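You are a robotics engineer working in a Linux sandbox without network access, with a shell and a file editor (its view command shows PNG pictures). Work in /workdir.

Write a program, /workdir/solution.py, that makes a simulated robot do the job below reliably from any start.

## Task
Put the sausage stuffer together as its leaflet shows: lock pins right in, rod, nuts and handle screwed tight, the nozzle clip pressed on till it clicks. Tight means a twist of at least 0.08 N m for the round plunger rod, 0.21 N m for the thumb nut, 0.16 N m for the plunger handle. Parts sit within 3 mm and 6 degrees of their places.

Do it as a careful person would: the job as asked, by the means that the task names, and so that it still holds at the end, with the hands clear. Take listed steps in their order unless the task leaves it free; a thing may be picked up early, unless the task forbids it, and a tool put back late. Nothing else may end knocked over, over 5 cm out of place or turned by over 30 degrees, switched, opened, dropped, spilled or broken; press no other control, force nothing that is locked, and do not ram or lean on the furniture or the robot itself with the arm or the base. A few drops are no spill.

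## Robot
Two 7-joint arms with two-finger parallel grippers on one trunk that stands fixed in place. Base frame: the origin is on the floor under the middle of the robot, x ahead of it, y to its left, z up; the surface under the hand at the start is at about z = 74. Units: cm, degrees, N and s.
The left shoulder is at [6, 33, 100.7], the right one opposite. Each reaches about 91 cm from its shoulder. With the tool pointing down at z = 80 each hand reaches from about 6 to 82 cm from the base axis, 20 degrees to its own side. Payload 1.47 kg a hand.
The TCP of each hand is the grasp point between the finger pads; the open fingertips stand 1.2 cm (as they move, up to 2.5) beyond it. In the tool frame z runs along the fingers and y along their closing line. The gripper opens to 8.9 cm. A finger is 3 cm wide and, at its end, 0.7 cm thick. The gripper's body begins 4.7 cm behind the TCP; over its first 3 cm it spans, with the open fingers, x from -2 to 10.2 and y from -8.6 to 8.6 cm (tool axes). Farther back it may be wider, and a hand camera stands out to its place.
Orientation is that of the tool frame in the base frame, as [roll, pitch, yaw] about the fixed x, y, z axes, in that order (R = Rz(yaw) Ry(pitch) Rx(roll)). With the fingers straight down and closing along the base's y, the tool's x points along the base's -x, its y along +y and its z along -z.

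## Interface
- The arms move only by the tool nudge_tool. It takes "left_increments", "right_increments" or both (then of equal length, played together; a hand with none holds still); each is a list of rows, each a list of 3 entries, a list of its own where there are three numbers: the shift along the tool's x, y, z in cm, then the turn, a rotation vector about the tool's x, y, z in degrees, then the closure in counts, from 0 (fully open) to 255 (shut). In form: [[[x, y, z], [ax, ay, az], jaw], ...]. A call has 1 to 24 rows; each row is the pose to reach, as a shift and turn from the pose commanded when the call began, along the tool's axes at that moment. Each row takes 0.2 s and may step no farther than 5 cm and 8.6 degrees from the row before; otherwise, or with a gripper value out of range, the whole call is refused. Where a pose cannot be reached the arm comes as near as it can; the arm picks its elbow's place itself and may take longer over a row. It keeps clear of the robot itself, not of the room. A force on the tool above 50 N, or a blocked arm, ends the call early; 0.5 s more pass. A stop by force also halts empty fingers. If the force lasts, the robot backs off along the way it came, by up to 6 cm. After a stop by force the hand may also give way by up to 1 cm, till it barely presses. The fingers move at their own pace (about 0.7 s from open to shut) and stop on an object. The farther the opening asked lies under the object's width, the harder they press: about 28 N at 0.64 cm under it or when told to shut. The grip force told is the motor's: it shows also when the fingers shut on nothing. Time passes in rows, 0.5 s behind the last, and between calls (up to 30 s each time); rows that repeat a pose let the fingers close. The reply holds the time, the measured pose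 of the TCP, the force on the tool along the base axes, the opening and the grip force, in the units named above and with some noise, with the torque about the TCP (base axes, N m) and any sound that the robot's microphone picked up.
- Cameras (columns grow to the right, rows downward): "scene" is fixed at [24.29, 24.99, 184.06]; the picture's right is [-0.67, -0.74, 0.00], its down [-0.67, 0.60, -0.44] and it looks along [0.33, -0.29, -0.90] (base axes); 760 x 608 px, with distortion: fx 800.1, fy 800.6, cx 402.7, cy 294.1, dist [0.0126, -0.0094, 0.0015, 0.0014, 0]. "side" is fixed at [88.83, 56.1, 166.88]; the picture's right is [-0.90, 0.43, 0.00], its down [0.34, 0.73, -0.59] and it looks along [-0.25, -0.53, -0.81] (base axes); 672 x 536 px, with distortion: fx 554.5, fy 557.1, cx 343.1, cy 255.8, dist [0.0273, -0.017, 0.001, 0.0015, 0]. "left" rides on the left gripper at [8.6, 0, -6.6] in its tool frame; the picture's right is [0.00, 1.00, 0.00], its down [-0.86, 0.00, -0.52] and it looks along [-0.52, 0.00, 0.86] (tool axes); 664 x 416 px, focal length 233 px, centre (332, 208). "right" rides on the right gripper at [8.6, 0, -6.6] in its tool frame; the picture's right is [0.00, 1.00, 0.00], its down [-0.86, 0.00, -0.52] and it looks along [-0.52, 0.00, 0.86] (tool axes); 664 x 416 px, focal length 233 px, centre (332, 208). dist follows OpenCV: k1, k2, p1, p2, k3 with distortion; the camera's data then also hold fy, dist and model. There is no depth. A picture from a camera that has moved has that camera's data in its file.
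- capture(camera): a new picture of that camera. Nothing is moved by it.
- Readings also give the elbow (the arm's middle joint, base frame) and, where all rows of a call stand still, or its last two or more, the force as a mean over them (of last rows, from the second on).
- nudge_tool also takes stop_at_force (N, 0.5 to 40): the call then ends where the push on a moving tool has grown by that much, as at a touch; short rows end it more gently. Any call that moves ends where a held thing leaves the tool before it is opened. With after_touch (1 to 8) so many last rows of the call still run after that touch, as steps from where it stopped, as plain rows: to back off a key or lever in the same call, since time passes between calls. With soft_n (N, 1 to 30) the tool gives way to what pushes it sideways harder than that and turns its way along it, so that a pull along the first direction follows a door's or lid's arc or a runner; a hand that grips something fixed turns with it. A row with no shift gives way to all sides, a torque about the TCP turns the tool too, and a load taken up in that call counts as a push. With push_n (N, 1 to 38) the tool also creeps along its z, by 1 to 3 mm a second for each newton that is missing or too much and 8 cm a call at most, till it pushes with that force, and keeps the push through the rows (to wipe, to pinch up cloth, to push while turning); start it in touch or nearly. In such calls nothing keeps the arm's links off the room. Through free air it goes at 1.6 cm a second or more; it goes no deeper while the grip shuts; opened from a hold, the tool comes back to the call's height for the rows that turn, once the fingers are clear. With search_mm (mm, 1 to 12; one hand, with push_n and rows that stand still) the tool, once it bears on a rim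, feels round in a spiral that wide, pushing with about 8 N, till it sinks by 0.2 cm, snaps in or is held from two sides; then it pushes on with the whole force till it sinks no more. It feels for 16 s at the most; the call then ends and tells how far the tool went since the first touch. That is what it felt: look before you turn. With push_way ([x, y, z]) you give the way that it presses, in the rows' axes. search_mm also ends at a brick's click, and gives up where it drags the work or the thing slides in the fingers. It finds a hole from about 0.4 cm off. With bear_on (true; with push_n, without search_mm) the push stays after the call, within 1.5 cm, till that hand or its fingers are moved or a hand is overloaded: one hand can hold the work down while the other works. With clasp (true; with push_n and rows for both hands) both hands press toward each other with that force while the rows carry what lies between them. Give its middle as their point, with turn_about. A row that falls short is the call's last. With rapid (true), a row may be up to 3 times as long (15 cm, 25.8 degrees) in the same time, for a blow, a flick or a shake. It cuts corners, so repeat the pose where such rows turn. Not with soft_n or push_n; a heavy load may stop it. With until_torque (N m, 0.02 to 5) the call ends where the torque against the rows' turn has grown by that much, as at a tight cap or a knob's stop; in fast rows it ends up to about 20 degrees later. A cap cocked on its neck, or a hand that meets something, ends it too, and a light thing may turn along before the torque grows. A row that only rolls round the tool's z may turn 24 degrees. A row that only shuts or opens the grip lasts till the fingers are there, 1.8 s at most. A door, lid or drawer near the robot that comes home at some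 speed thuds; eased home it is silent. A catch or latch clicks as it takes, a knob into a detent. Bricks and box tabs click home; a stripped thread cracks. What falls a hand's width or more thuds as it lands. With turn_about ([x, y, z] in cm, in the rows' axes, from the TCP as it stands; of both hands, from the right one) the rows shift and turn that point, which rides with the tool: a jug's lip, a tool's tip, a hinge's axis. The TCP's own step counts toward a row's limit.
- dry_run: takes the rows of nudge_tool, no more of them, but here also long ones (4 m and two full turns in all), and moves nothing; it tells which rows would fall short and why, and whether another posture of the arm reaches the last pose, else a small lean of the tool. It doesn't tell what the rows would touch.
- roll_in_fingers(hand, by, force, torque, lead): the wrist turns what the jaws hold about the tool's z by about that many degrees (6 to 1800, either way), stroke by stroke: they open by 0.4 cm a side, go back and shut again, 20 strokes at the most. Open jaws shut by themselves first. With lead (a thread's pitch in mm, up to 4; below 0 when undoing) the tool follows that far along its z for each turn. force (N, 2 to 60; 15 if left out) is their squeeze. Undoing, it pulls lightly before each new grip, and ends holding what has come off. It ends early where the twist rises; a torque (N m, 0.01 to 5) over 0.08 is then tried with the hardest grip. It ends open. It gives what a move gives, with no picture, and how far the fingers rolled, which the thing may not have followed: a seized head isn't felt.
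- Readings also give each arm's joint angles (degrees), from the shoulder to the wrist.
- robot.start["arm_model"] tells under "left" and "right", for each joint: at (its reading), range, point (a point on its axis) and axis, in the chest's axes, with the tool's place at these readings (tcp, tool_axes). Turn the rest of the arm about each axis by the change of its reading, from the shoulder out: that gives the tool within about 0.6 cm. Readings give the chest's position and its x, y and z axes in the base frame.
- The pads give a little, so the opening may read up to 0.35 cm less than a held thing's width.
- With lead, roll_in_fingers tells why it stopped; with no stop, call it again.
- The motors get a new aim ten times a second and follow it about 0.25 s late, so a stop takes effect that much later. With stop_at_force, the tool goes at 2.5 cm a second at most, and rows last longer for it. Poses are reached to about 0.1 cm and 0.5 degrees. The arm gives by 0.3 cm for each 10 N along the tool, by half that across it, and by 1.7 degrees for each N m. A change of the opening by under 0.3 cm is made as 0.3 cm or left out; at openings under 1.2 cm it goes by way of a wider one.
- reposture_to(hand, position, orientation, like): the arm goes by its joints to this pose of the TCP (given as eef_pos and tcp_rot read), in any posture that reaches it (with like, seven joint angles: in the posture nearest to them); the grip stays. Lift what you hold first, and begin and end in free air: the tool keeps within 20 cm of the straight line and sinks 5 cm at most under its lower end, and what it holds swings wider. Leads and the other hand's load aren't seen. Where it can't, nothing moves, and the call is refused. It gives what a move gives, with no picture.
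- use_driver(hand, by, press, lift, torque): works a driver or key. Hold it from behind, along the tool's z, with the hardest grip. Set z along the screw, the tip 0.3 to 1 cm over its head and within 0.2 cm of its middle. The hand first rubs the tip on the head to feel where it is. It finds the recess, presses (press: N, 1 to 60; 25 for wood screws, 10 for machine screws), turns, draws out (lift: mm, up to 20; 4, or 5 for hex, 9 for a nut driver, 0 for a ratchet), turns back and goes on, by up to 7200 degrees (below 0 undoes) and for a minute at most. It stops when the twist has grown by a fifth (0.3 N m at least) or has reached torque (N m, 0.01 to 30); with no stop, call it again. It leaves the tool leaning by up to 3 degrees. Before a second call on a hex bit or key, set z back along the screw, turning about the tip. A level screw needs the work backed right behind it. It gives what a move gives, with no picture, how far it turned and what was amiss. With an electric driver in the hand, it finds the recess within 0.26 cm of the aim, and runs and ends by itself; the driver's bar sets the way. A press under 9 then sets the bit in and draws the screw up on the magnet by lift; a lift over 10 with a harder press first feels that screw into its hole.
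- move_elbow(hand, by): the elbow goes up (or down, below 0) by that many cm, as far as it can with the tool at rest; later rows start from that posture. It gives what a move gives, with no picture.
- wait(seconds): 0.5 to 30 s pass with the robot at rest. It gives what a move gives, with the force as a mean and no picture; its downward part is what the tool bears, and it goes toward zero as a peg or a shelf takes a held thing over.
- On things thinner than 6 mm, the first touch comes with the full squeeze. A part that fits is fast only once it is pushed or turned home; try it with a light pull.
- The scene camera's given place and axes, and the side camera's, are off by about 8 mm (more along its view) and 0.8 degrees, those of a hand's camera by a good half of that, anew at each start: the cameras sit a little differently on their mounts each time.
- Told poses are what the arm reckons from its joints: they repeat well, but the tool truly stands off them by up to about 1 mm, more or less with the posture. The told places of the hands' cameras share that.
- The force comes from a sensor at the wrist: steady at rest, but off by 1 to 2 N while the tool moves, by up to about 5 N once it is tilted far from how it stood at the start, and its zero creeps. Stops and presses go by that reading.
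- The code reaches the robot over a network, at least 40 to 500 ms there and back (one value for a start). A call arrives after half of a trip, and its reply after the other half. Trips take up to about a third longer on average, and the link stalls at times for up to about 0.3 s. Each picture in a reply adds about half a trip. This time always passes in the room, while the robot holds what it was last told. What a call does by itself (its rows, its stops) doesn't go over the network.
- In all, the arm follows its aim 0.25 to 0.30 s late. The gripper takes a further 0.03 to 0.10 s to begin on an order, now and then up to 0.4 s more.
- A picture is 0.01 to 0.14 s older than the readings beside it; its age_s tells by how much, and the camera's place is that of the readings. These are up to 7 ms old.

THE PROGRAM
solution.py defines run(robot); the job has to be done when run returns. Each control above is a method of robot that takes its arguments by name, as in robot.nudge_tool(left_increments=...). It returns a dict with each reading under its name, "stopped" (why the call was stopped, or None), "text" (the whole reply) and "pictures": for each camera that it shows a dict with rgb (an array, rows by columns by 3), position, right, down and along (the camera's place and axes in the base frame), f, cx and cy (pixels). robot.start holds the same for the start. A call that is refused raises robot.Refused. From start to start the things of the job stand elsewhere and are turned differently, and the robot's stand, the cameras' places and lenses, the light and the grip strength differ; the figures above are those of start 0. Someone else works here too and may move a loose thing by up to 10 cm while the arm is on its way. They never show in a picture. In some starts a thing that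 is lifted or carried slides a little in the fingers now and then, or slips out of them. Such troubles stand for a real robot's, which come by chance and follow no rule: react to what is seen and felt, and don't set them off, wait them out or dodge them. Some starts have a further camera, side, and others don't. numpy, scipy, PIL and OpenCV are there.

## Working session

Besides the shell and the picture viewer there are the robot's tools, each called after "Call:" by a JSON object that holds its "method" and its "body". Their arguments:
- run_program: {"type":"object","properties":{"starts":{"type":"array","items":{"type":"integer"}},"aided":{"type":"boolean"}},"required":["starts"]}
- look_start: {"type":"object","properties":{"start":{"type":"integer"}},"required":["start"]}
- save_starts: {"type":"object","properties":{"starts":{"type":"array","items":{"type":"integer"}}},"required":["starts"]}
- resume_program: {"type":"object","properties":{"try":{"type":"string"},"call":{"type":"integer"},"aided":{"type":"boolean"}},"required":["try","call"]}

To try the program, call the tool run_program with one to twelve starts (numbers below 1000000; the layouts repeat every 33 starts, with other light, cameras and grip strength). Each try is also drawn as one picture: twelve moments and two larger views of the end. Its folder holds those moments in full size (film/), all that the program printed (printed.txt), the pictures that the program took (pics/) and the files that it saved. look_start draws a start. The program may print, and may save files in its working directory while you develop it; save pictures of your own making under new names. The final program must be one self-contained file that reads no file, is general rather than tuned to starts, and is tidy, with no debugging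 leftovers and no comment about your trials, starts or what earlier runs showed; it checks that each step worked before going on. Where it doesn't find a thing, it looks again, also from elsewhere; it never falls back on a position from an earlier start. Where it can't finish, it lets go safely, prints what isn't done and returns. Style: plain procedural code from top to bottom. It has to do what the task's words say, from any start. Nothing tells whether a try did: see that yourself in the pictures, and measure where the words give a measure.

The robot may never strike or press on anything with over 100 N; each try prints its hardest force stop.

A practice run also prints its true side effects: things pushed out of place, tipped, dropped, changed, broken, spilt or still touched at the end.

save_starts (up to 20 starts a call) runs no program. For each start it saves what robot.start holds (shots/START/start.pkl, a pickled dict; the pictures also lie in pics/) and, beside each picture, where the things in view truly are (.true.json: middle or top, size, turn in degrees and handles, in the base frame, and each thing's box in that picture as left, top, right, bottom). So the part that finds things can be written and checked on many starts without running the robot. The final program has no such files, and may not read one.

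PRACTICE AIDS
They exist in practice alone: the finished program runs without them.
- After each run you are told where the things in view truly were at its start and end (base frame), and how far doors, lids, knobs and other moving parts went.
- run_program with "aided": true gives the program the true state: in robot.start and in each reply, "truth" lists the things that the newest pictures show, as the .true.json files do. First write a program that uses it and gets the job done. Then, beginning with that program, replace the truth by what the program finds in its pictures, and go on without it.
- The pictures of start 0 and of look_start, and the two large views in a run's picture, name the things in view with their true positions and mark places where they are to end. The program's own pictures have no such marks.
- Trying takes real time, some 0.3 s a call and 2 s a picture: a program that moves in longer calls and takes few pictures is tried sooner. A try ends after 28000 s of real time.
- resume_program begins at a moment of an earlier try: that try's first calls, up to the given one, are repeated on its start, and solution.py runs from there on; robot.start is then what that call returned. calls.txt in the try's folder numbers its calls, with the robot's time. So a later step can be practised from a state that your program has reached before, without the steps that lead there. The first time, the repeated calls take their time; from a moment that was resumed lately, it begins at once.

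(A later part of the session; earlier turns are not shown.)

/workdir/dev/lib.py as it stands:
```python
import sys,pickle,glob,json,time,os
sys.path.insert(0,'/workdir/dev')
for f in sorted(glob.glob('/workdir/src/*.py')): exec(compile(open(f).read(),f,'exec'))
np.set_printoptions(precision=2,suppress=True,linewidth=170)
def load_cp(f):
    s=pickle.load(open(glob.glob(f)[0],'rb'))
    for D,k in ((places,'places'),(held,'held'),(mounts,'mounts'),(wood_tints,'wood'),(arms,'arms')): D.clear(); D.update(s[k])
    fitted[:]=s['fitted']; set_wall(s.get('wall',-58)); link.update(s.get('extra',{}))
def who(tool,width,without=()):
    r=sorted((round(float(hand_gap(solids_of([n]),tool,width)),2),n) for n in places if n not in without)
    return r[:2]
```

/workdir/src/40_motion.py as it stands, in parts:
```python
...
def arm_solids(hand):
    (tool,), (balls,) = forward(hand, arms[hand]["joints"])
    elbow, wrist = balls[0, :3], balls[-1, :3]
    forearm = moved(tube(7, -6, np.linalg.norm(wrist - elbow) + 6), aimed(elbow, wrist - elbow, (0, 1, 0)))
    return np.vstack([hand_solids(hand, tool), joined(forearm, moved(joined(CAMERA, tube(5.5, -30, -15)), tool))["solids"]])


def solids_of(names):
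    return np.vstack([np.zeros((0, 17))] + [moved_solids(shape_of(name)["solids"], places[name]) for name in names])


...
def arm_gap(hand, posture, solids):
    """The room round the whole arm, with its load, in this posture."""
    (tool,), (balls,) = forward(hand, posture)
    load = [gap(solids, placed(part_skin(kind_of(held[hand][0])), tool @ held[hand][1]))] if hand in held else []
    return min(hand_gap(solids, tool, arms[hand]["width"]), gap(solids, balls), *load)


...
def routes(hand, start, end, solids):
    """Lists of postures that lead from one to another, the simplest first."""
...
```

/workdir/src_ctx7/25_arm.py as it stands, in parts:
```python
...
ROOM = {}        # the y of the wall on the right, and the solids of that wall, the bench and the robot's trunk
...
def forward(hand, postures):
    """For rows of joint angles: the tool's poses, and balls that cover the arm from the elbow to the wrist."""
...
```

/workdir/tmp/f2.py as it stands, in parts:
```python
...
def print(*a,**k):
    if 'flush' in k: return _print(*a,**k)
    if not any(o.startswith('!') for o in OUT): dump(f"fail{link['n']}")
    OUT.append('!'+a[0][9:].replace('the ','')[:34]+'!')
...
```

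```bash
cd /workdir && cat >> tmp/q.py <<'EOF'
    x=list(routes(hand,q,end,solids))[27]
    for a,b in zip(x,x[1:]):
        w=np.linspace(a,b,12); T=forward(hand,w)[0]; g=[arm_gap(hand,p,solids) for p in w]; k=int(np.argmin(g))
        who=min([(round(arm_gap(hand,w[k],s),1),p) for p,s in [(p,solids_of([p])) for p in places]+[('room',ROOM['solids']),('other',arm_solids('right'))]])
        print('L',b.round(0),T[-1,:3,3].round(0),'min gap',round(g[k],1),who,T[k,:3,3].round(0))
EOF
OMP_NUM_THREADS=1 python3 tmp/q.py | grep ^L
```

```text
L [ -20.   43.   13.   90.   42.   85. -136.] [58. 23. 85.] min gap 2.0 (np.float64(2.0), 'room') [49. 23. 79.]
L [ -19.   -6.    2.  130.   45.   98. -138.] [ 38.  23. 100.] min gap 4.0 (np.float64(4.0), 'barrel') [58. 23. 85.]
L [ 58.  46.  36.  79.  93. -84. -64.] [ 38. -16. 100.] min gap -4.5 (np.float64(-4.5), 'room') [ 38. -16. 100.]
L [ 49.  67.  37.  69.  75. -76. -60.] [ 50. -16.  86.] min gap -4.5 (np.float64(-4.5), 'room') [ 38. -16. 100.]
L [ 41.  60.  32. 101.  67. -73. -36.] [50. -7. 80.] min gap 1.4 (np.float64(1.4), 'base') [50. -7. 80.]
L [ 7. 51. -1. 60.  0. 99. -0.] [61. 26. 85.] min gap 2.0 (np.float64(2.0), 'room') [52. 26. 79.]
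L [ 21.  -3. -10. 114.   2.  99.   4.] [ 38.  26. 100.] min gap 4.0 (np.float64(4.0), 'barrel') [61. 26. 85.]
L [-14.  16.  92. 126. -85.  73. 120.] [ 38.  -9. 100.] min gap -4.0 (np.float64(-4.0), 'room') [ 38.  -9. 100.]
L [   6.   32.   61.  122. -105.   71.  128.] [47. -9. 90.] min gap -4.0 (np.float64(-4.0), 'room') [ 38.  -9. 100.]
L [   5.   23.   49.  136. -113.   60.  142.] [47.  0. 84.] min gap 2.0 (np.float64(2.0), 'barrel') [47. -3. 85.]
```

```bash
cd /workdir && wc -l src/* && cat src/40_motion.py
```

```text
    17 src/00_head.py
   227 src/10_geom.py
   109 src/20_parts.py
   153 src/25_arm.py
   152 src/30_vision.py
   267 src/40_motion.py
   116 src/50_sight.py
   230 src/60_grasp.py
    54 src/65_survey.py
   200 src/66_locate.py
   311 src/70_handling.py
   306 src/80_steps.py
   133 src/90_run.py
  2275 total


# ---------------------------------------------------------------- what is known, and moving about

link = {}        # the robot
sounds = []      # what the microphone has picked up
arms = {}        # for each hand its latest readings and the pose that it was told to hold
places = {}      # the pose of each thing that lies or stands somewhere
held = {}        # for each hand with a part in it, the part's name and its pose in the tool's frame
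lost = {}        # for each part whose place is not known, where it was last
fitted = []      # the parts that are on the base
tried = []       # the grips that have been tried in this step, so that another one is preferred next


class Trouble(Exception):
    """A step did not go as planned."""


def take_readings(reply):
    for hand in HANDS:
        pose = shift(*reply[hand + "_eef_pos"])
        pose[:3, :3] = Rotation.from_euler("xyz", reply[hand + "_tcp_rot"], degrees=True).as_matrix()
        arms.setdefault(hand, {"aim": pose, "jaw": 0, "crept": False}).update(
            pose=pose, joints=np.array(reply[hand + "_joint angles"]), width=reply[hand + "_grip_width"],
            squeeze=reply[hand + "_grip_force"], force=np.array(reply[hand + "_wrist_force"]), torque=np.array(reply[hand + "_torque"]))


def order(control, **arguments):
    reply = getattr(link["robot"], control)(**arguments)
    take_readings(reply)
    sounds.append(str(reply.get("heard", "")))
    return reply


def note_lost(name, pose):
    lost[name] = apply(pose, middle_of(name))
    if name != "base":
        places.pop(name, None)


def check_loads():
    """Notice a part that has slipped out of the fingers."""
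    for hand, (name, grip) in list(held.items()):
        if arms[hand]["jaw"] == 255 and arms[hand]["width"] < 0.5 * arms[hand]["gripped"]:
            del held[hand]
            note_lost(name, arms[hand]["pose"] @ grip)
            raise Trouble(f"the {name} slipped out of the fingers")


def nudge(hand, steps, **options):
    """Play rows of six numbers each, counted from the pose that the hand was told to hold."""
    arm = arms[hand]
    rows = [[[float(value) for value in step[:3]], [float(value) for value in step[3:]], arm["jaw"]] for step in steps]
    reply = order("nudge_tool", **{hand + "_increments": rows}, **options)
    arm["aim"] = stepped(arm["aim"], steps[-1])
    miss = abs(step_between(arm["aim"], arm["pose"]))
    if reply["stopped"] or arm["crept"] or "push_n" in options or any("out of reach" in key for key in reply) or miss[3:].max() > 4:
        arm["aim"] = arm["pose"]
    arm["stopped"] = bool(reply["stopped"])
    arm["crept"] = "push_n" in options or (arm["crept"] and not np.any(steps))
    check_loads()
    return reply


def glide(hand, goal, pace=2.0, **options):
    """Move the tool in a straight line, by at most pace cm a row. Returns whether it got there."""
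    for _ in range(12):
        step, crept = step_between(arms[hand]["aim"], goal), arms[hand]["crept"]
        count = int(max(np.linalg.norm(step[:3]) / pace, np.linalg.norm(step[3:]) / 6)) + 1
        stopped = nudge(hand, [step * row / count for row in range(1, min(count, 24) + 1)], **options)["stopped"]
        if stopped and "left the tool" not in stopped:
            return False
        if count <= 24 and not stopped and not crept:
            break
    return np.linalg.norm(arms[hand]["pose"][:3, 3] - goal[:3, 3]) < 0.8


def set_jaws(hand, width):
    arms[hand]["jaw"] = int(np.clip(round(255 * (1 - width / WIDEST)), 0, 255))
    return nudge(hand, [np.zeros(6)])


def hand_solids(hand, tool):
    """The hand and what it holds."""
    width = arms[hand]["width"]
    load = [moved(shape_of(held[hand][0]), held[hand][1])] if hand in held else []
    return moved_solids(joined(pad_shape(width), linkage_shape(width), HOUSING, *load)["solids"], tool)


def arm_solids(hand):
    (tool,), (balls,) = forward(hand, arms[hand]["joints"])
    elbow, wrist = balls[0, :3], balls[-1, :3]
    forearm = moved(tube(7, -6, np.linalg.norm(wrist - elbow) + 6), aimed(elbow, wrist - elbow, (0, 1, 0)))
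    return np.vstack([hand_solids(hand, tool), joined(forearm, moved(joined(CAMERA, tube(5.5, -30, -15)), tool))["solids"]])


def solids_of(names):
    return np.vstack([np.zeros((0, 17))] + [moved_solids(shape_of(name)["solids"], places[name]) for name in names])


def obstacles(*without):
    return np.vstack([ROOM["solids"], solids_of(name for name in places if name not in without)])


def housing_gap(solids, tool):
    """Thin things are taken as stouter than they are, so that none slips between the balls of the skin."""
    stout = solids.copy()
    stout[:, [12, 13, 15]] = np.maximum(solids[:, [12, 13, 15]], 0.9)
    return gap(stout, placed(HOUSING_SKIN, tool))


def hand_gap(solids, tool, width):
    return min(gap(solids, placed(finger_skin(round(width, 1)), tool)), housing_gap(solids, tool))


def arm_gap(hand, posture, solids):
    """The room round the whole arm, with its load, in this posture."""
    (tool,), (balls,) = forward(hand, posture)
    load = [gap(solids, placed(part_skin(kind_of(held[hand][0])), tool @ held[hand][1]))] if hand in held else []
    return min(hand_gap(solids, tool, arms[hand]["width"]), gap(solids, balls), *load)


def best_posture(hand, tool, solids=None, like=None, onward=()):
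    """The least awkward posture for a pose and for moving on from it to the onward poses, and its cost.

    With like, one that is near that posture.
    """
    postures = postures_for(hand, tool)
    costs, ways, best = strain(hand, postures), [postures], (None, np.inf)
    for further in (postures_for(hand, pose) for pose in onward):
        if not len(further):
            return best
        apart = np.linalg.norm(postures[:, None] - further, axis=2)
        ways.append(further[apart.argmin(1)])
        costs = np.maximum(costs, strain(hand, ways[-1]) + np.where(apart.min(1) > 45, np.inf, 0))
    if like is not None:
        costs = 0.1 * costs + (((postures - like) / 30) ** 2).sum(1)
    for index in np.argsort(costs)[:60:3]:
        if costs[index] >= best[1]:
            break
        space = 4.0 if solids is None else gap(solids, np.vstack(forward(hand, [way[index] for way in ways])[1]))
        if space > 0.5 * len(onward) and costs[index] + (4 - space) / 2 < best[1]:
            best = postures[index], costs[index] + (4 - space) / 2
    return best


def raised(hand, posture, height, aside=(0, 0)):
    """A like posture with the tool higher up, drawn in as far as the arm's reach demands."""
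    tool = shift(*aside, height) @ forward(hand, posture)[0][0]
    while spare_reach(hand, tool) < 2 and tool[0, 3] > 25:
        tool = shift(*unit((SHOULDERS[hand] - tool[:3, 3]) * (1, 1, 0))) @ tool
    higher = best_posture(hand, tool, like=posture)[0]
    return posture if higher is None else higher


def route_risk(hand, route, solids):
    """By how much the arm lacks the room that it should have on its way through these postures."""
    way = np.vstack([np.linspace(one, two, int(abs(two - one).max() / 2.5) + 2) for one, two in zip(route, route[1:])])
    tools = forward(hand, way)[0]
    ends = [(0.8 * arm_gap(hand, way[end], solids), tools[end, :3, 3]) for end in (0, -1)]
    beside = wall_room(hand, way)
    if (beside < np.minimum(1.8, beside[0] - 0.05 + 0.15 * abs(way - way[0])[:, :4].max(1))).any():
        return np.inf
    risk, skip = 0.0, 0
    for posture, tool in zip(way, tools):
        skip -= 1
        if skip < 0:
            need = min(2.5, *(min(space, 1.0) + 0.12 * np.linalg.norm(tool[:3, 3] - place) for space, place in ends))
            space = arm_gap(hand, posture, solids)
            risk, skip = max(risk, need - space), int(space >= 4)
        if risk > 3:
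            break
    return risk


def way_out(hand, posture, solids):
    """The posture in the open that is easiest to get to from one that is hemmed in."""
    options = [raised(hand, posture, height, reach * turn(z=angle)[:2, 0]) for height, reach in ((6, 9), (14, 7), (20, 12)) for angle in range(0, 360, 45)]
    return min(options, key=lambda option: route_risk(hand, [posture, option], solids) - 0.3 * arm_gap(hand, option, solids))


def routes(hand, start, end, solids):
    """Lists of postures that lead from one to another, the simplest first."""
    yield [start, end]
    for height in (0, 7, 14):
        yield [start, raised(hand, (start + end) / 2, height), end]
    for height in (6, 12, 20, 28):
        one, two = raised(hand, start, height), raised(hand, end, height)
        yield from ([start, one, end], [start, two, end], [start, one, two, end], [start, one, raised(hand, (one + two) / 2, 8), two, end])
    one, two = way_out(hand, start, solids), way_out(hand, end, solids)
    yield from ([start, one, two, end], *([start, one, raised(hand, (one + two) / 2, height), two, end] for height in (0, 8, 16)))
    near, far = (raised(hand, posture, 100 - z, (38 - x, 0)) for posture in (one, two) for x, _, z in forward(hand, posture)[0][:, :3, 3])
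    yield from ([start, near, far, end], [start, one, near, far, end], [start, near, far, two, end], [start, one, near, far, two, end])
    for spread in np.random.default_rng(len(tried)).normal(size=(100, 7)) * (20, 15, 25, 15, 20, 20, 10):
        for first, last in (([start, one], [two, end]), ([start, one, near], [far, two, end])):
            via = np.clip((first[-1] + last[0]) / 2 + spread, LOWEST + 8, HIGHEST - 8)
            if forward(hand, via)[0][0, 0, 3] > 28 and via[3] > 30:
                yield first + [via] + last


def swings_wide(hand, posture):
    """Whether the tool would stray from the straight line by more than the robot allows on the way to a posture."""
    way = forward(hand, np.linspace(arms[hand]["joints"], posture, 15))[0][:, :3, 3]
    return np.linalg.norm(way - np.linspace(way[0], way[-1], 15), axis=1).max() > 15 or way[:, 2].min() < way[[0, -1], 2].min() - 3.5


def repose(hand, tool, posture):
    """Go by the joints to a pose; where the robot would refuse that, in shorter stages."""
    angles = Rotation.from_matrix(tool[:3, :3]).as_euler("xyz", degrees=True)
    reply = None
    if not swings_wide(hand, posture):
        with contextlib.suppress(link["robot"].Refused):
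            reply = order("reposture_to", hand=hand, position=tool[:3, 3].tolist(), orientation=angles.tolist(), like=posture.tolist())
    if reply is None and abs(posture - arms[hand]["joints"]).max() > 25:
        middle = (posture + arms[hand]["joints"]) / 2
        repose(hand, forward(hand, middle)[0][0], middle)
        return repose(hand, tool, posture)
    blocked = reply["stopped"] if reply else not glide(hand, tool, stop_at_force=10)
    blocked = blocked or np.linalg.norm(arms[hand]["force"]) > 14
    arms[hand].update(aim=arms[hand]["pose"] if blocked else tool, crept=False)
    check_loads()
    if blocked:
        raise Trouble(f"the {hand} arm met something on its way")


def tuck_in(hand):
    """Swing the elbow away from the wall while the tool stays where it is."""
    postures = postures_for(hand, arms[hand]["pose"])
    postures = postures[wall_room(hand, postures) > 4]
    repose(hand, arms[hand]["pose"], postures[np.linalg.norm(postures - arms[hand]["joints"], axis=1).argmin()])


def travel(hand, tool, posture=None):
    """Bring the tool to a pose in free air, round whatever is in the way."""
    if wall_room(hand, arms[hand]["joints"])[0] < 1.5:
        tuck_in(hand)
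    solids = np.vstack([obstacles(), arm_solids(OTHER[hand])])
    end = best_posture(hand, tool, solids, posture)[0]
    if end is None or arm_gap(hand, end, solids) < 0:
        raise Trouble(f"the {hand} arm cannot reach where it should go")
    best = np.inf, None
    for route in routes(hand, arms[hand]["joints"], end, solids):
        best = min(best, (route_risk(hand, route, solids), route), key=lambda pair: pair[0])
        if best[0] <= 0:
            break
    if best[0] > 1.5:
        raise Trouble(f"the {hand} arm has no clear way")
    for via in best[1][1:-1]:
        repose(hand, forward(hand, via)[0][0], via)
    repose(hand, tool, end)


def rest_pose(hand):
    return shift(34, 31 if hand == "left" else -27, 104) @ turn(z=180) @ DOWN


@functools.lru_cache(maxsize=None)
def parked(hand):
    """The room that a hand takes up at rest."""
    return moved_solids(joined(box((-4, 11), (-9, 9), (-12, 2.5)), tube(7, -35, -12))["solids"], rest_pose(hand))


def make_way_for(hand):
    """Send the other arm back to its own side."""
    other = OTHER[hand]
    if np.linalg.norm(arms[other]["pose"][:3, 3] - rest_pose(other)[:3, 3]) > 2:
        travel(other, rest_pose(other))
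```

```bash
cd /workdir && cat src/25_arm.py && cat tmp/q.py && cat tmp/f2.py
```

```text
# ---------------------------------------------------------------- the arms

SHOULDERS = {"left": np.array([6.0, 33.0, 100.7]), "right": np.array([6.0, -33.0, 100.7])}
SIGNS = {"left": np.array([-1, 1, -1, 1, -1, 1, -1]), "right": np.ones(7)}
LOWEST, HIGHEST = np.array([-175, -116, -175, -3, -175, -95, -175]), np.array([175, 118, 175, 181, 175, 178, 175])
UPPER_ARM, FOREARM, WRIST, FLANGE = np.array([(5.25, 0, 29.3), (-7.75, 0, 34.25), (-7.6, 0, 9.7), (0, 0, 14.97)])
ELBOW_BALLS = np.array([(0, 0, 0, 6.5), (0, -8, 0, 5), (-3.5, -4.5, 5, 5), (-7.75, -1, 10, 5.2), (-7.75, 0, 15, 5), (-7.75, 0, 20, 4.8)])
WRIST_BALLS = np.array([(0, -3.5, -10, 4.4), (0, -6, -5, 4.2), (0, -6, 0, 4.5), (0, 0, 0, 6)])
WIDEST = 8.88
DOWN = turn(y=180)
ROOM = {}        # the y of the wall on the right, and the solids of that wall, the bench and the robot's trunk


def set_wall(y):
    solids = joined(box((15, 140), (-120, 120), (40, BENCH)), box((36, 140), (y - 30, y), (40, 200)), box((-30, 14), (-14, 14), (40, 150)))["solids"]
    ROOM.update(wall=y, solids=solids)


def about_y(angles):
    return Rotation.from_rotvec(np.outer(angles, (0, 1, 0)), degrees=True).as_matrix()


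def about_z(angles):
    return Rotation.from_rotvec(np.outer(angles, (0, 0, 1)), degrees=True).as_matrix()


def forward(hand, postures):
    """For rows of joint angles: the tool's poses, and balls that cover the arm from the elbow to the wrist."""
    q = (np.atleast_2d(postures) * SIGNS[hand]).T
    axes = about_z(q[0]) @ about_y(q[1]) @ about_z(q[2])
    elbows = SHOULDERS[hand] + axes @ UPPER_ARM
    axes = axes @ about_y(q[3])
    wrists = elbows + axes @ FOREARM
    mirror = (1, SIGNS[hand][0], 1)
    near = elbows[:, :, None] + axes @ (ELBOW_BALLS[:, :3] * mirror).T
    axes = axes @ about_z(q[4])
    far = wrists[:, :, None] + axes @ (WRIST_BALLS[:, :3] * mirror).T
    balls = np.tile(np.vstack([ELBOW_BALLS, WRIST_BALLS]), (len(axes), 1, 1))
    balls[:, :, :3] = np.dstack([near, far]).transpose(0, 2, 1)
    axes = axes @ about_y(q[5])
    tools = np.tile(np.eye(4), (len(axes), 1, 1))
    tools[:, :3, 3], tools[:, :3, :3] = wrists + axes @ (WRIST + FLANGE), axes @ about_z(q[6] + 180)
    return tools, balls


def wall_room(hand, postures):
    """How far the arm stays from the wall on the right."""
    balls = forward(hand, postures)[1]
    return (balls[:, :, 1] - balls[:, :, 3]).min(1) - ROOM["wall"]


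def spare_reach(hand, tool):
    """How much farther the arm could stretch at this pose of the tool."""
    x, y, z = apply(inverse(tool), SHOULDERS[hand])
    return np.linalg.norm(UPPER_ARM) + np.linalg.norm(FOREARM) - np.hypot(z + WRIST[2] + FLANGE[2], np.hypot(x, y) + WRIST[0])


def postures_for(hand, tool):
    """Rows of joint angles that give this pose, one set for each angle of the last joint."""
    last = np.tile(np.arange(-172.0, 173, 2), 2)
    branch = np.repeat((1, -1), len(last) // 2)
    palm = tool[:3, :3] @ about_z(180 - last)
    wrist = tool[:3, 3] - SHOULDERS[hand] - palm @ (WRIST + FLANGE)
    upper, fore = np.linalg.norm(UPPER_ARM), np.linalg.norm(FOREARM)
    cosine = ((wrist ** 2).sum(1) - upper ** 2 - fore ** 2) / (2 * upper * fore)
    bend = np.degrees(np.arccos(np.clip(cosine, -1, 1))) + angle_between(UPPER_ARM, FOREARM)
    local = about_y(-bend) @ UPPER_ARM + FOREARM
    hinge = palm[:, :, 1]
    level = wrist - hinge * (wrist * hinge).sum(1, keepdims=True)
    along = local[:, 2] / np.linalg.norm(level, axis=1)
    fine = (abs(cosine) < 1) & (abs(along) < 1)
    if not fine.any():
        return np.zeros((0, 7))
    last, branch, palm, wrist, bend, local, hinge, level, along = (
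        values[fine] for values in (last, branch, palm, wrist, bend, local, hinge, level, along))
    z = along[:, None] * unit(level) + (branch * np.sqrt(1 - along ** 2))[:, None] * np.cross(hinge, unit(level))
    x = (wrist - local[:, 2:] * z) / local[:, :1]
    elbow = np.stack([x, np.cross(z, x), z], axis=2)
    top, end = elbow @ about_y(-bend), elbow.transpose(0, 2, 1) @ palm
    rest = np.c_[bend, np.degrees([np.arctan2(-end[:, 0, 1], end[:, 1, 1]), np.arctan2(-end[:, 2, 0], end[:, 2, 2])]).T, last]
    rows = np.vstack([np.c_[np.degrees([np.arctan2(s * top[:, 1, 2], s * top[:, 0, 2]), s * np.arccos(np.clip(top[:, 2, 2], -1, 1)),
                                        np.arctan2(s * top[:, 2, 1], -s * top[:, 2, 0])]).T, rest] for s in SIDES]) * SIGNS[hand]
    return rows[((rows > LOWEST + 3) & (rows < HIGHEST - 3)).all(1)]


def strain(hand, postures):
    """How awkward postures are: twisted, near a joint's stop, nearly straight or near the wall."""
    margin = np.minimum(postures - LOWEST, HIGHEST - postures)
    beside = wall_room(hand, postures) if len(postures) else np.zeros(0)
    twist = (postures[:, 2] / 45) ** 2 + (postures[:, 0] / 110) ** 2 + (postures[:, 4] / 110) ** 2
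    stops = (2 * ramp(margin, 30, 5) ** 2 + 5 * ramp(margin, 14, 3) ** 2).sum(1)
    return twist + stops + 3 * ramp(postures[:, 3], 60, 25) ** 2 + np.where(beside < 2, np.inf, 3 * ramp(beside, 6, 2) ** 2)


def fingertip(width):
    """How far the fingertips stand beyond the TCP."""
    return np.sqrt(5.5 ** 2 - (width / 2 - 0.9) ** 2) - 3.0


def pad_shape(width):
    y, tip = width / 2, fingertip(width)
    return both_sides(joined(box((-1.5, 1.5), (y, y + 0.7), (tip - 4, tip)), box((-0.8, 0.8), (y + 0.6, y + 1.3), (tip - 4, tip - 0.9))))


def linkage_shape(width):
    y, tip = width / 2, fingertip(width)
    return both_sides(joined(box((-1.45, 1.45), (y + 0.2, y + 1.9), (tip - 5.2, tip - 3.8)), box((-1.2, 1.2), (y, y + 3.4), (tip - 7, tip - 5.2)),
                             box((-0.7, 0.7), (y + 2, y + 5.2), (tip - 8.6, tip - 6.3))))


HOUSING = joined(box((-2.4, 2.9), (-5.1, 5.1), (-8.2, -4.85)), box((-3.7, 3.5), (-5.1, 5.1), (-15, -8.2)),
                 box((-5.6, -3.2), (-1.7, 1.7), (-11.8, -8.2)))
CAMERA = joined(box((7.1, 10.6), (-1.2, 1.2), (-9.9, -6.7)), box((3.5, 7.5), (-0.5, 0.5), (-12.6, -9.2)))


def skin(model, step, margin=0.0):
    """Balls all over a shape's surface, as rows of centre and radius."""
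    points = []
    for solid in model["solids"]:
        xs, ys, zs = (np.linspace(-half, half, int(2 * half / step) + 2) for half in solid[12:15])
        if solid[15] < 99:
            angles = np.linspace(0, 2 * np.pi, int(6 * solid[15] / step) + 4, endpoint=False)
            grid = np.array([(solid[15] * np.cos(angle), solid[15] * np.sin(angle), z) for angle in angles for z in zs])
        else:
            grid = np.array(list(itertools.product(xs, ys, zs)))
            grid = grid[(abs(grid) > solid[12:15] - 1e-6).any(1)]
        points.append(apply(inverse(solid[:12].reshape(3, 4)), grid))
    points = np.vstack(points)
    return np.c_[points, np.full(len(points), margin)]


HOUSING_SKIN = np.vstack([skin(HOUSING, 2.1, 0.6), skin(CAMERA, 1.8, 0.5), [(0, 0, z, 5.5) for z in (-18, -22, -26)]])


@functools.lru_cache(maxsize=None)
def finger_skin(width):
    return np.vstack([skin(pad_shape(width), 0.9), skin(linkage_shape(width), 1.5, 0.3)])


@functools.lru_cache(maxsize=None)
def linkage_skin(width):
    return np.vstack([skin(linkage_shape(width), 4, 0.3), skin(joined(HOUSING, CAMERA), 9, 0.6)])


@functools.lru_cache(maxsize=None)
def part_skin(kind):
    return skin(SHAPES[kind], 1.0)


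def placed(balls, pose):
    return np.c_[apply(pose, balls[:, :3]), balls[:, 3]]
exec(open('/workdir/dev/lib.py').read())
for n in (32,21):
    load_cp(f'tmp/fail{n}.pkl'); print(n,fitted[-1], held.keys(), places['base'][:2,3])
    hand='left'; name=held[hand][0]; kind=kind_of(name); way=places["base"][:3, :3] @ way_of(name)
    cost,goal,posture=seating(hand,name,grip_of(hand)); entry = TRAVELS[kind] - SHORT.get(kind, 0)
    side = places["base"][:3, 0] if kind == "clip" else 0*X
    side = ASIDE.get(kind, 0) * side * (-1 if side @ (goal[:3, 3] - SHOULDERS[hand]) > 0 else 1)
    tool=shift(*side - max(entry + 2, 2.5) * way) @ goal @ inverse(held[hand][1])
    solids = np.vstack([obstacles(), arm_solids(OTHER[hand])]); end=best_posture(hand,tool,solids,posture)[0]; q=arms[hand]['joints']
    print(cost,'from',q.round(0),arms[hand]['pose'][:3,3],'to',end.round(0),tool[:3,3],tool[:3,2],'gaps',arm_gap(hand,q,solids),arm_gap(hand,end,solids))
    print(sorted((round(arm_gap(hand,end,solids_of([p])),2),p) for p in places)[:3], sorted((round(arm_gap(hand,q,solids_of([p])),2),p) for p in places)[:3])
    r=[(round(float(route_risk(hand,x,solids)),1),k,len(x)) for k,x in enumerate(routes(hand,q,end,solids))]; print("R",sorted(r)[:6],r[24:28])
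    for w in (way_out(hand,q,solids),way_out(hand,end,solids)): print(w.round(0),forward(hand,w)[0][0,:3,3],route_risk(hand,[q,w],solids),route_risk(hand,[end,w],solids))
    x=list(routes(hand,q,end,solids))[27]
    for a,b in zip(x,x[1:]):
        w=np.linspace(a,b,12); T=forward(hand,w)[0]; g=[arm_gap(hand,p,solids) for p in w]; k=int(np.argmin(g))
        who=min([(round(arm_gap(hand,w[k],s),1),p) for p,s in [(p,solids_of([p])) for p in places]+[('room',ROOM['solids']),('other',arm_solids('right'))]])
        print('L',b.round(0),T[-1,:3,3].round(0),'min gap',round(g[k],1),who,T[k,:3,3].round(0))
exec(open('/workdir/dev/fake.py').read())
def screw_tight(hand,name):
    solids=np.vstack([obstacles(),arm_solids(OTHER[hand])]); q=arms[hand]['joints']
    g=min(hand_gap(solids,arms[hand]['pose']@turn(z=a),arms[hand]['width']+1.3) for a in range(0,360,15))
    if g<0.3: note('sweep',name,round(g,2))
    if name=='handle': glide(hand,shift(z=2.4)@arms[hand]['aim']); glide(hand,shift(z=-2.4)@arms[hand]['aim'])
def press_clip(hand): return hand
def start_thread(hand,name):
    goal,_=line_up(hand,name); bring(hand,shift(z=0.7)@goal,0.4); arms[hand]['threaded']=True
def close_views(*a): return []
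def wrap(fn,f):
    old=globals()[fn]
    def new(*a,**k): f(*a,**k); return old(*a,**k)
    globals()[fn]=new
OUT=[]
wrap('take',lambda n,g: OUT.append(f"{n.replace(' ','')[:6]}:{g['hand'][0]}{g['total']:.0f}"))
wrap('hand_over',lambda h,p: OUT.append(f">{p['total']:.0f}"))
wrap('put_down',lambda h,s: OUT.append("v"+held[h][0][:3]))
def find_lost(): pass
def dump(tag): pickle.dump({'places':places,'held':held,'mounts':mounts,'wood':{},'arms':arms,'fitted':fitted,'wall':ROOM['wall']},open(f'/workdir/tmp/{tag}.pkl','wb'))
_print=print
def print(*a,**k):
    if 'flush' in k: return _print(*a,**k)
    if not any(o.startswith('!') for o in OUT): dump(f"fail{link['n']}")
    OUT.append('!'+a[0][9:].replace('the ','')[:34]+'!')
def job(n):
    OUT.clear(); places.update(load_start(n)); t=time.process_time(); link['n']=n
    import signal; signal.signal(signal.SIGALRM,lambda *a:(_ for _ in ()).throw(KeyboardInterrupt())); signal.alarm(400)
    try: return job2(n,t)
    except KeyboardInterrupt: return f'{n} TIMEOUT '+' '.join(OUT)
    finally: signal.alarm(0)
def job2(n,t):
    link['now']='base'; keep_trying(bring_base_near); OUT.append('|%d,%d|'%tuple(places['base'][:2,3].round()))
    for name in STEPS:
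        link['now']=name
        if not keep_trying(fit_part,name): OUT.append('FAIL '+name); break
    finish()
    return f"{n} cpu{time.process_time()-t:.0f} "+' '.join(o for o in OUT if not (o[:3] in('gas','pis','sea','rod','bar','pos','cro','nut','noz','han') and o[-1] in '012345' and o[-2] in 'lr'))+(' '+str(NOTES) if NOTES else '')
if __name__=='__main__':
    from multiprocessing import Pool
    with Pool(2) as p:
        for r in p.imap_unordered(job,[int(a) for a in sys.argv[1:]] or range(33)): print(r,flush=True)
```

```bash
cd /workdir && cat src/70_handling.py
```

```text
# ---------------------------------------------------------------- taking and putting

def grasp(name, grip, spread=ON_BENCH):
    """Go to a part, look at it once more, and close the fingers on it."""
    hand = grip["hand"]
    tried.append((name, hand, grip["tool"][:3, 2] + grip["tool"][:3, 0]))
    set_jaws(hand, grip["opening"])
    travel(hand, grip["tool"] @ shift(z=-STANDOFF), grip["posture"])
    view = look(hand)
    pose, share = refit(name, [view], spread)
    if share < 0.65:
        pose, share = max((pose, share + 0.1), refit(name, [view], np.multiply(spread, 3), 30), key=lambda result: result[1])
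    if share < 0.45:
        note_lost(name, places[name])
        raise Trouble(f"the {name} is not where it was")
    places[name] = pose
    tool = pose @ inverse(grip["grip"])
    if apart(grip["tool"], tool) > 1.5:
        raise Trouble(f"the {name} has moved")
    glide(hand, tool @ shift(z=1 - STANDOFF))
    if not glide(hand, tool, 0.5, stop_at_force=8):
        raise Trouble(f"the fingers met something on their way to the {name}")
    set_jaws(hand, 0)
    if not -0.5 < arms[hand]["width"] - grip["width"] < 0.4:
        set_jaws(hand, grip["opening"])
        raise Trouble(f"the fingers did not close on the {name} as they should")
    arms[hand].update(gripped=arms[hand]["width"], threaded=False)


def note_grip(name, grip):
    offset = (inverse(arms[grip["hand"]]["pose"]) @ places.pop(name))[:3, 3] - grip["grip"][:3, 3]
    held[grip["hand"]] = name, shift(offset[0], 0, offset[2]) @ grip["grip"]


def take(name, grip):
    """Pick a part up and see how it lies in the fingers."""
    hand = grip["hand"]
    make_way_for(hand)
    grasp(name, grip)
    note_grip(name, grip)
    if not draw_out(hand, lift_of(name) * Z):
        raise Trouble(f"the {name} does not come away")
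    check_grip(look(hand))


def draw_out(hand, offset):
    """Move the part in the hand by an offset, or leave it where it is if something holds it. Returns whether it came."""
    start = arms[hand]["aim"]
    if glide(hand, shift(*offset) @ start, 0.5, stop_at_force=12) or not arms[hand]["stopped"]:
        return True
    glide(hand, start, 0.3, stop_at_force=20)
    let_go(hand)
    return False


def check_grip(view):
    """Note how the part lies in the fingers. Returns whether it has slid in them or cannot be made out."""
    hand = view["hand"]
    name, before = held[hand]
    grip, share = refit_held(view)
    if share < 0.8:
        far, better = refit_held(view, SLID, 40, 1)
        grip, share = (far, better) if better > share + 0.13 else (grip, share)
    if share < 0.3:
        return True
    held[hand] = name, grip
    change = step_between(before, grip)
    return np.linalg.norm(change[:3]) > 0.7 or np.linalg.norm(change[3:]) > 6


def grip_of(hand):
    return {"grip": held[hand][1], "width": arms[hand]["width"], "opening": min(arms[hand]["width"] + 1.2, WIDEST)}


def draw_back(hand, opening=1.2):
    """Open the fingers by so much and draw them back."""
    set_jaws(hand, arms[hand]["width"] + opening)
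    glide(hand, arms[hand]["aim"] @ shift(z=-STANDOFF), 0.8)


def let_go(hand):
    name, grip = held.pop(hand)
    places[name] = arms[hand]["pose"] @ grip
    draw_back(hand, 0.65 if kind_of(name) in ("pin", "seal", "gasket") else 1.2)


def hand_over(giver, plan):
    """Pass a part to the other hand."""
    taker, name = OTHER[giver], held[giver][0]
    make_way_for(giver)
    travel(giver, plan["place"] @ inverse(held[giver][1]), plan["offering"])
    check_grip(look(giver))
    load = held.pop(giver)
    places[name] = arms[giver]["pose"] @ load[1]
    try:
        grasp(name, dict(plan, tool=places[name] @ inverse(plan["grip"])), IN_AIR)
    except Trouble:
        lost.pop(name, None)
        places.pop(name, None)
        held[giver] = load
        raise
    note_grip(name, plan)
    draw_back(giver)
    check_grip(look(taker))
    make_way_for(taker)


def work_room(base):
    """The room that the hands need round the base and under the nozzle."""
    return moved_solids(joined(box((-7.5, 7.5), (-12.5, 12.5), (0, 6)), box((-16, 0), (-4, 4), (0, 6)))["solids"], base)


def free_spots(name, rest, keep_free):
    """Poses on the open bench for a part that is to lie so, in several headings."""
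    solids, spots = np.vstack([solids_of(other for other in places if other != name), keep_free]), []
    side = np.clip(places[name][1, 3], -20, 20) if name in places else 0
    headings = turned(name, [rest])
    for pose in headings[::1 + len(headings) // 9]:
        options, chosen = [], []
        for x, y in itertools.product(range(36, 70, 3), range(-33, 40, 3)):
            balls = placed(part_skin(kind_of(name)), shift(x, y) @ pose)
            space = gap(solids, balls) if balls[:, 0].min() > 31 and balls[:, 1].min() > ROOM["wall"] + 9 else 0
            options += [(2 * (4 - space) + np.hypot(x - 48, y - side) / 10, x, y)] if space > 1.5 else []
        for cost, x, y in sorted(options):
            if len(chosen) < (3 if len(headings) > 1 else 8) and all(np.hypot(x - u, y - v) > 8 for _, u, v in chosen):
                chosen.append((cost, x, y))
        spots += [(cost, shift(x, y) @ pose) for cost, x, y in chosen]
    return spots


def good_spots(name, rest, base, keep_free):
    """Free spots, each with the cost of fitting the part from there when its turn has come, the best first."""
    spots, rated, now, costs = free_spots(name, rest, np.vstack([keep_free, work_room(base)])), [], dict(places), {}

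    def afterwards(hand, grip):
        if (hand, grip_key(grip)) not in costs:
            costs[hand, grip_key(grip)] = seating(hand, name, grip)[0]
        return costs[hand, grip_key(grip)]

    places.update({step: base @ SEATS[step] for step in ("base",) + STEPS[:STEPS.index(name)] if step not in fitted})
    for cost, spot in spots:
        places[name] = spot
        grip = choose_grip(name, afterwards)
        rated.append((cost / 2 + (grip["total"] if grip else 20 + abs(spot[1, 3]) / 3), spot))
    places.clear()
    places.update(now)
    return sorted(rated, key=lambda pair: pair[0])


def spot_groups(name, rests, base, keep_free):
    """Groups of spots for a part, each with its cost; those of the handiest rest and the least cost come first."""
    for rest in rests:
        rated = good_spots(name, rest, base, keep_free)
        for start, end in ((0, 2), (2, 6), (6, 40)):
            if rated[start:end]:
                yield rated[start][0], [spot for _, spot in rated[start:end]]


def put_down(hand, spots):
    """Lay the part in the hand on the best of these spots."""
    name = held[hand][0]
    for _ in range(3):
        _, spot, posture = leaving(hand, name, grip_of(hand), spots, 2.5 * Z)
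        if spot is None:
            raise Trouble(f"there is nowhere to put the {name} down")
        travel(hand, shift(z=2.5) @ spot @ inverse(held[hand][1]), posture)
        if not check_grip(look(hand)):
            break
    glide(hand, shift(z=0.6) @ spot @ inverse(held[hand][1]), 0.8, stop_at_force=5)
    glide(hand, shift(z=-0.3) @ spot @ inverse(held[hand][1]), 0.2, stop_at_force=3)
    let_go(hand)
    places[name] = spot
    places[name], share = refit(name, [look(hand)])
    if share < 0.45:
        note_lost(name, spot)
        raise Trouble(f"the {name} did not stay where it was put")


def move_part(name, rests, base, keep_free, limit=np.inf):
    """Move a loose part to a free spot that costs less than the limit. Returns whether there was a way."""
    for cost, spots in spot_groups(name, rests, base, keep_free):
        grip = choose_grip(name, lambda hand, grip: leaving(hand, name, grip, spots, 2.5 * Z)[0]) if cost < limit else None
        if grip and grip["total"] < 9:
            take(name, grip)
            put_down(grip["hand"], spots)
            return True
    return False


def put_aside(name, base, keep_free):
    if not move_part(name, [resting(name, places[name])], base, keep_free):
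        raise Trouble(f"the {name} cannot be moved out of the way")


def set_down(hand):
    """Lay down the part in the hand."""
    name = held[hand][0]
    groups = spot_groups(name, rests_of(name) + [resting(name, load_pose(hand))], places["base"], solids_of([]))
    put_down(hand, next((spots for _, spots in groups if leaving(hand, name, grip_of(hand), spots, 2.5 * Z)[0] < 9), []))


def loose_parts():
    return [name for name in places if name in SEATS and name not in ["base"] + fitted]


def plan_pickup(name, without=()):
    """The best grip for a part: to fit it at once, else to pass it to the other hand."""
    grip = choose_grip(name, lambda hand, grip: seating(hand, name, grip)[0], without=without)
    if grip is None and kind_of(name) in PASSED:
        wanted = {hand: seating_grips(OTHER[hand], name) for hand in HANDS}
        grip = choose_grip(name, lambda hand, grip: meeting(hand, grip, wanted[hand])["total"], without=without)
    return grip


def pick_up(name):
    """Take a part, or its twin if that is easier to get at; or else clear the way to it, or lay it down better."""
    for twin in [other for other in loose_parts() if kind_of(other) == kind_of(name) and other != name] + [name]:
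        grip = plan_pickup(name)
        if grip:
            break
        places[name], places[twin] = places[twin], places[name]
    if grip:
        if grip["total"] < 7.5 or kind_of(name) in PASSED[:2] or not move_part(name, rests_of(name)[:1], places["base"], solids_of([]), grip["total"] - 2):
            take(name, grip)
        return
    movable = [other for other in loose_parts() if other != name and kind_of(other) not in ("post", "rod")]
    movable.sort(key=lambda other: gap(solids_of([other]), np.r_[places[name][:3, 3] - (6, 0, 0), 20][None]))
    if move_part(name, rests_of(name), places["base"], solids_of([]), 20):
        return
    for without in [[other] for other in movable[:3]] + [movable]:
        grip = plan_pickup(name, without) or choose_grip(name, lambda hand, grip: 0, without=without)
        if grip:
            hand = joined(pad_shape(grip["opening"]), linkage_shape(grip["opening"]), HOUSING, CAMERA, tube(6, -40, -15))
            needed = np.vstack([moved_solids(hand["solids"], grip["tool"] @ shift(z=-back)) for back in (0, STANDOFF)])
            spaces = {other: gap(needed, placed(part_skin(kind_of(other)), places[other])) for other in without}
            if spaces and min(spaces.values()) < 1:
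                return put_aside(min(spaces, key=spaces.get), places["base"], needed)
    if not move_part(name, rests_of(name), places["base"], solids_of([])):
        raise Trouble(f"no hand can get at the {name}")


def fetch(name):
    """Get a part into a hand so that it can be fitted, and return that hand."""
    for _ in range(7):
        hand, part = next(((hand, held[hand][0]) for hand in held), (None, None))
        if hand is None:
            pick_up(name)
        elif part == name and seating(hand, name, grip_of(hand))[0] < np.inf:
            return hand
        else:
            plan = meeting(hand, grip_of(hand), seating_grips(OTHER[hand], name) if part == name and kind_of(name) in PASSED else [])
            if plan["total"] < np.inf:
                hand_over(hand, plan)
            else:
                set_down(hand)
    raise Trouble(f"no hand gets a good grip on the {name}")


def swept_by_base(goal):
    step = step_between(places["base"], goal)
    plate = box((-6.6, 6.6), (-10.8, 10.8), (0, 6))["solids"]
    return np.vstack([moved_solids(plate, stepped(places["base"], step * share)) for share in np.linspace(0, 1, 5)])


def in_the_way(solids, space):
    return [name for name in places if name != "base" and gap(solids, placed(part_skin(kind_of(name)), places[name])) < space]


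def base_goal():
    """Where both hands reach down on to the finished stuffer, with the least clearing up to get it there."""
    best = np.inf, None
    for x, y in itertools.product(range(56, 67), range(-8, 11)):
        goal = shift(x, y, places["base"][2, 3])
        cost = np.linalg.norm(goal[:2, 3] - places["base"][:2, 3]) / 10
        spare = np.array([spare_reach(hand, goal @ shift(z=29.3) @ DOWN) for hand in HANDS])
        cost += np.sum(3.5 * ramp(spare, 3.8, 0.3) ** 2 + 20 * (spare < 0.4))
        if cost < best[0]:
            swept = swept_by_base(goal)
            cost += sum(1 if name in SEATS else 0.5 for name in in_the_way(swept, 2.2)) + 99 * any(name not in SEATS for name in in_the_way(swept, 0.8))
            best = min(best, (cost, goal), key=lambda pair: pair[0])
    return best[1]


def bring_base_near():
    """The base is too heavy to lift, so it is slid along the bench."""
    for hand in list(held):
        set_down(hand)
    goal = base_goal()
    if apart(places["base"], goal) < 1.5:
        return
    swept = swept_by_base(goal)
    for name in loose_parts():
        if name in in_the_way(np.vstack([swept, work_room(goal)]) if name == "clip" else swept, 2.2):
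            put_aside(name, goal, swept)
    way = [stepped(places["base"], step_between(places["base"], goal) * share) for share in (0.25, 0.5, 0.75, 1)]
    grip = choose_grip("base", lambda hand, grip: sum(leaving(hand, "base", grip, [pose], 0 * Z)[0] for pose in way) / 4)
    if grip is None:
        raise Trouble("no hand can slide the base nearer")
    hand = grip["hand"]
    make_way_for(hand)
    grasp("base", grip)
    held[hand] = "base", inverse(arms[hand]["pose"]) @ places.pop("base")
    glide(hand, goal @ inverse(held[hand][1]), 0.6)
    let_go(hand)
    places["base"] = levelled(places["base"], goal[2, 3])
    places["base"], share = refit("base", [look(hand)])
    if share < 0.5:
        note_lost("base", places["base"])
        raise Trouble("the base is not where it was slid to")
```

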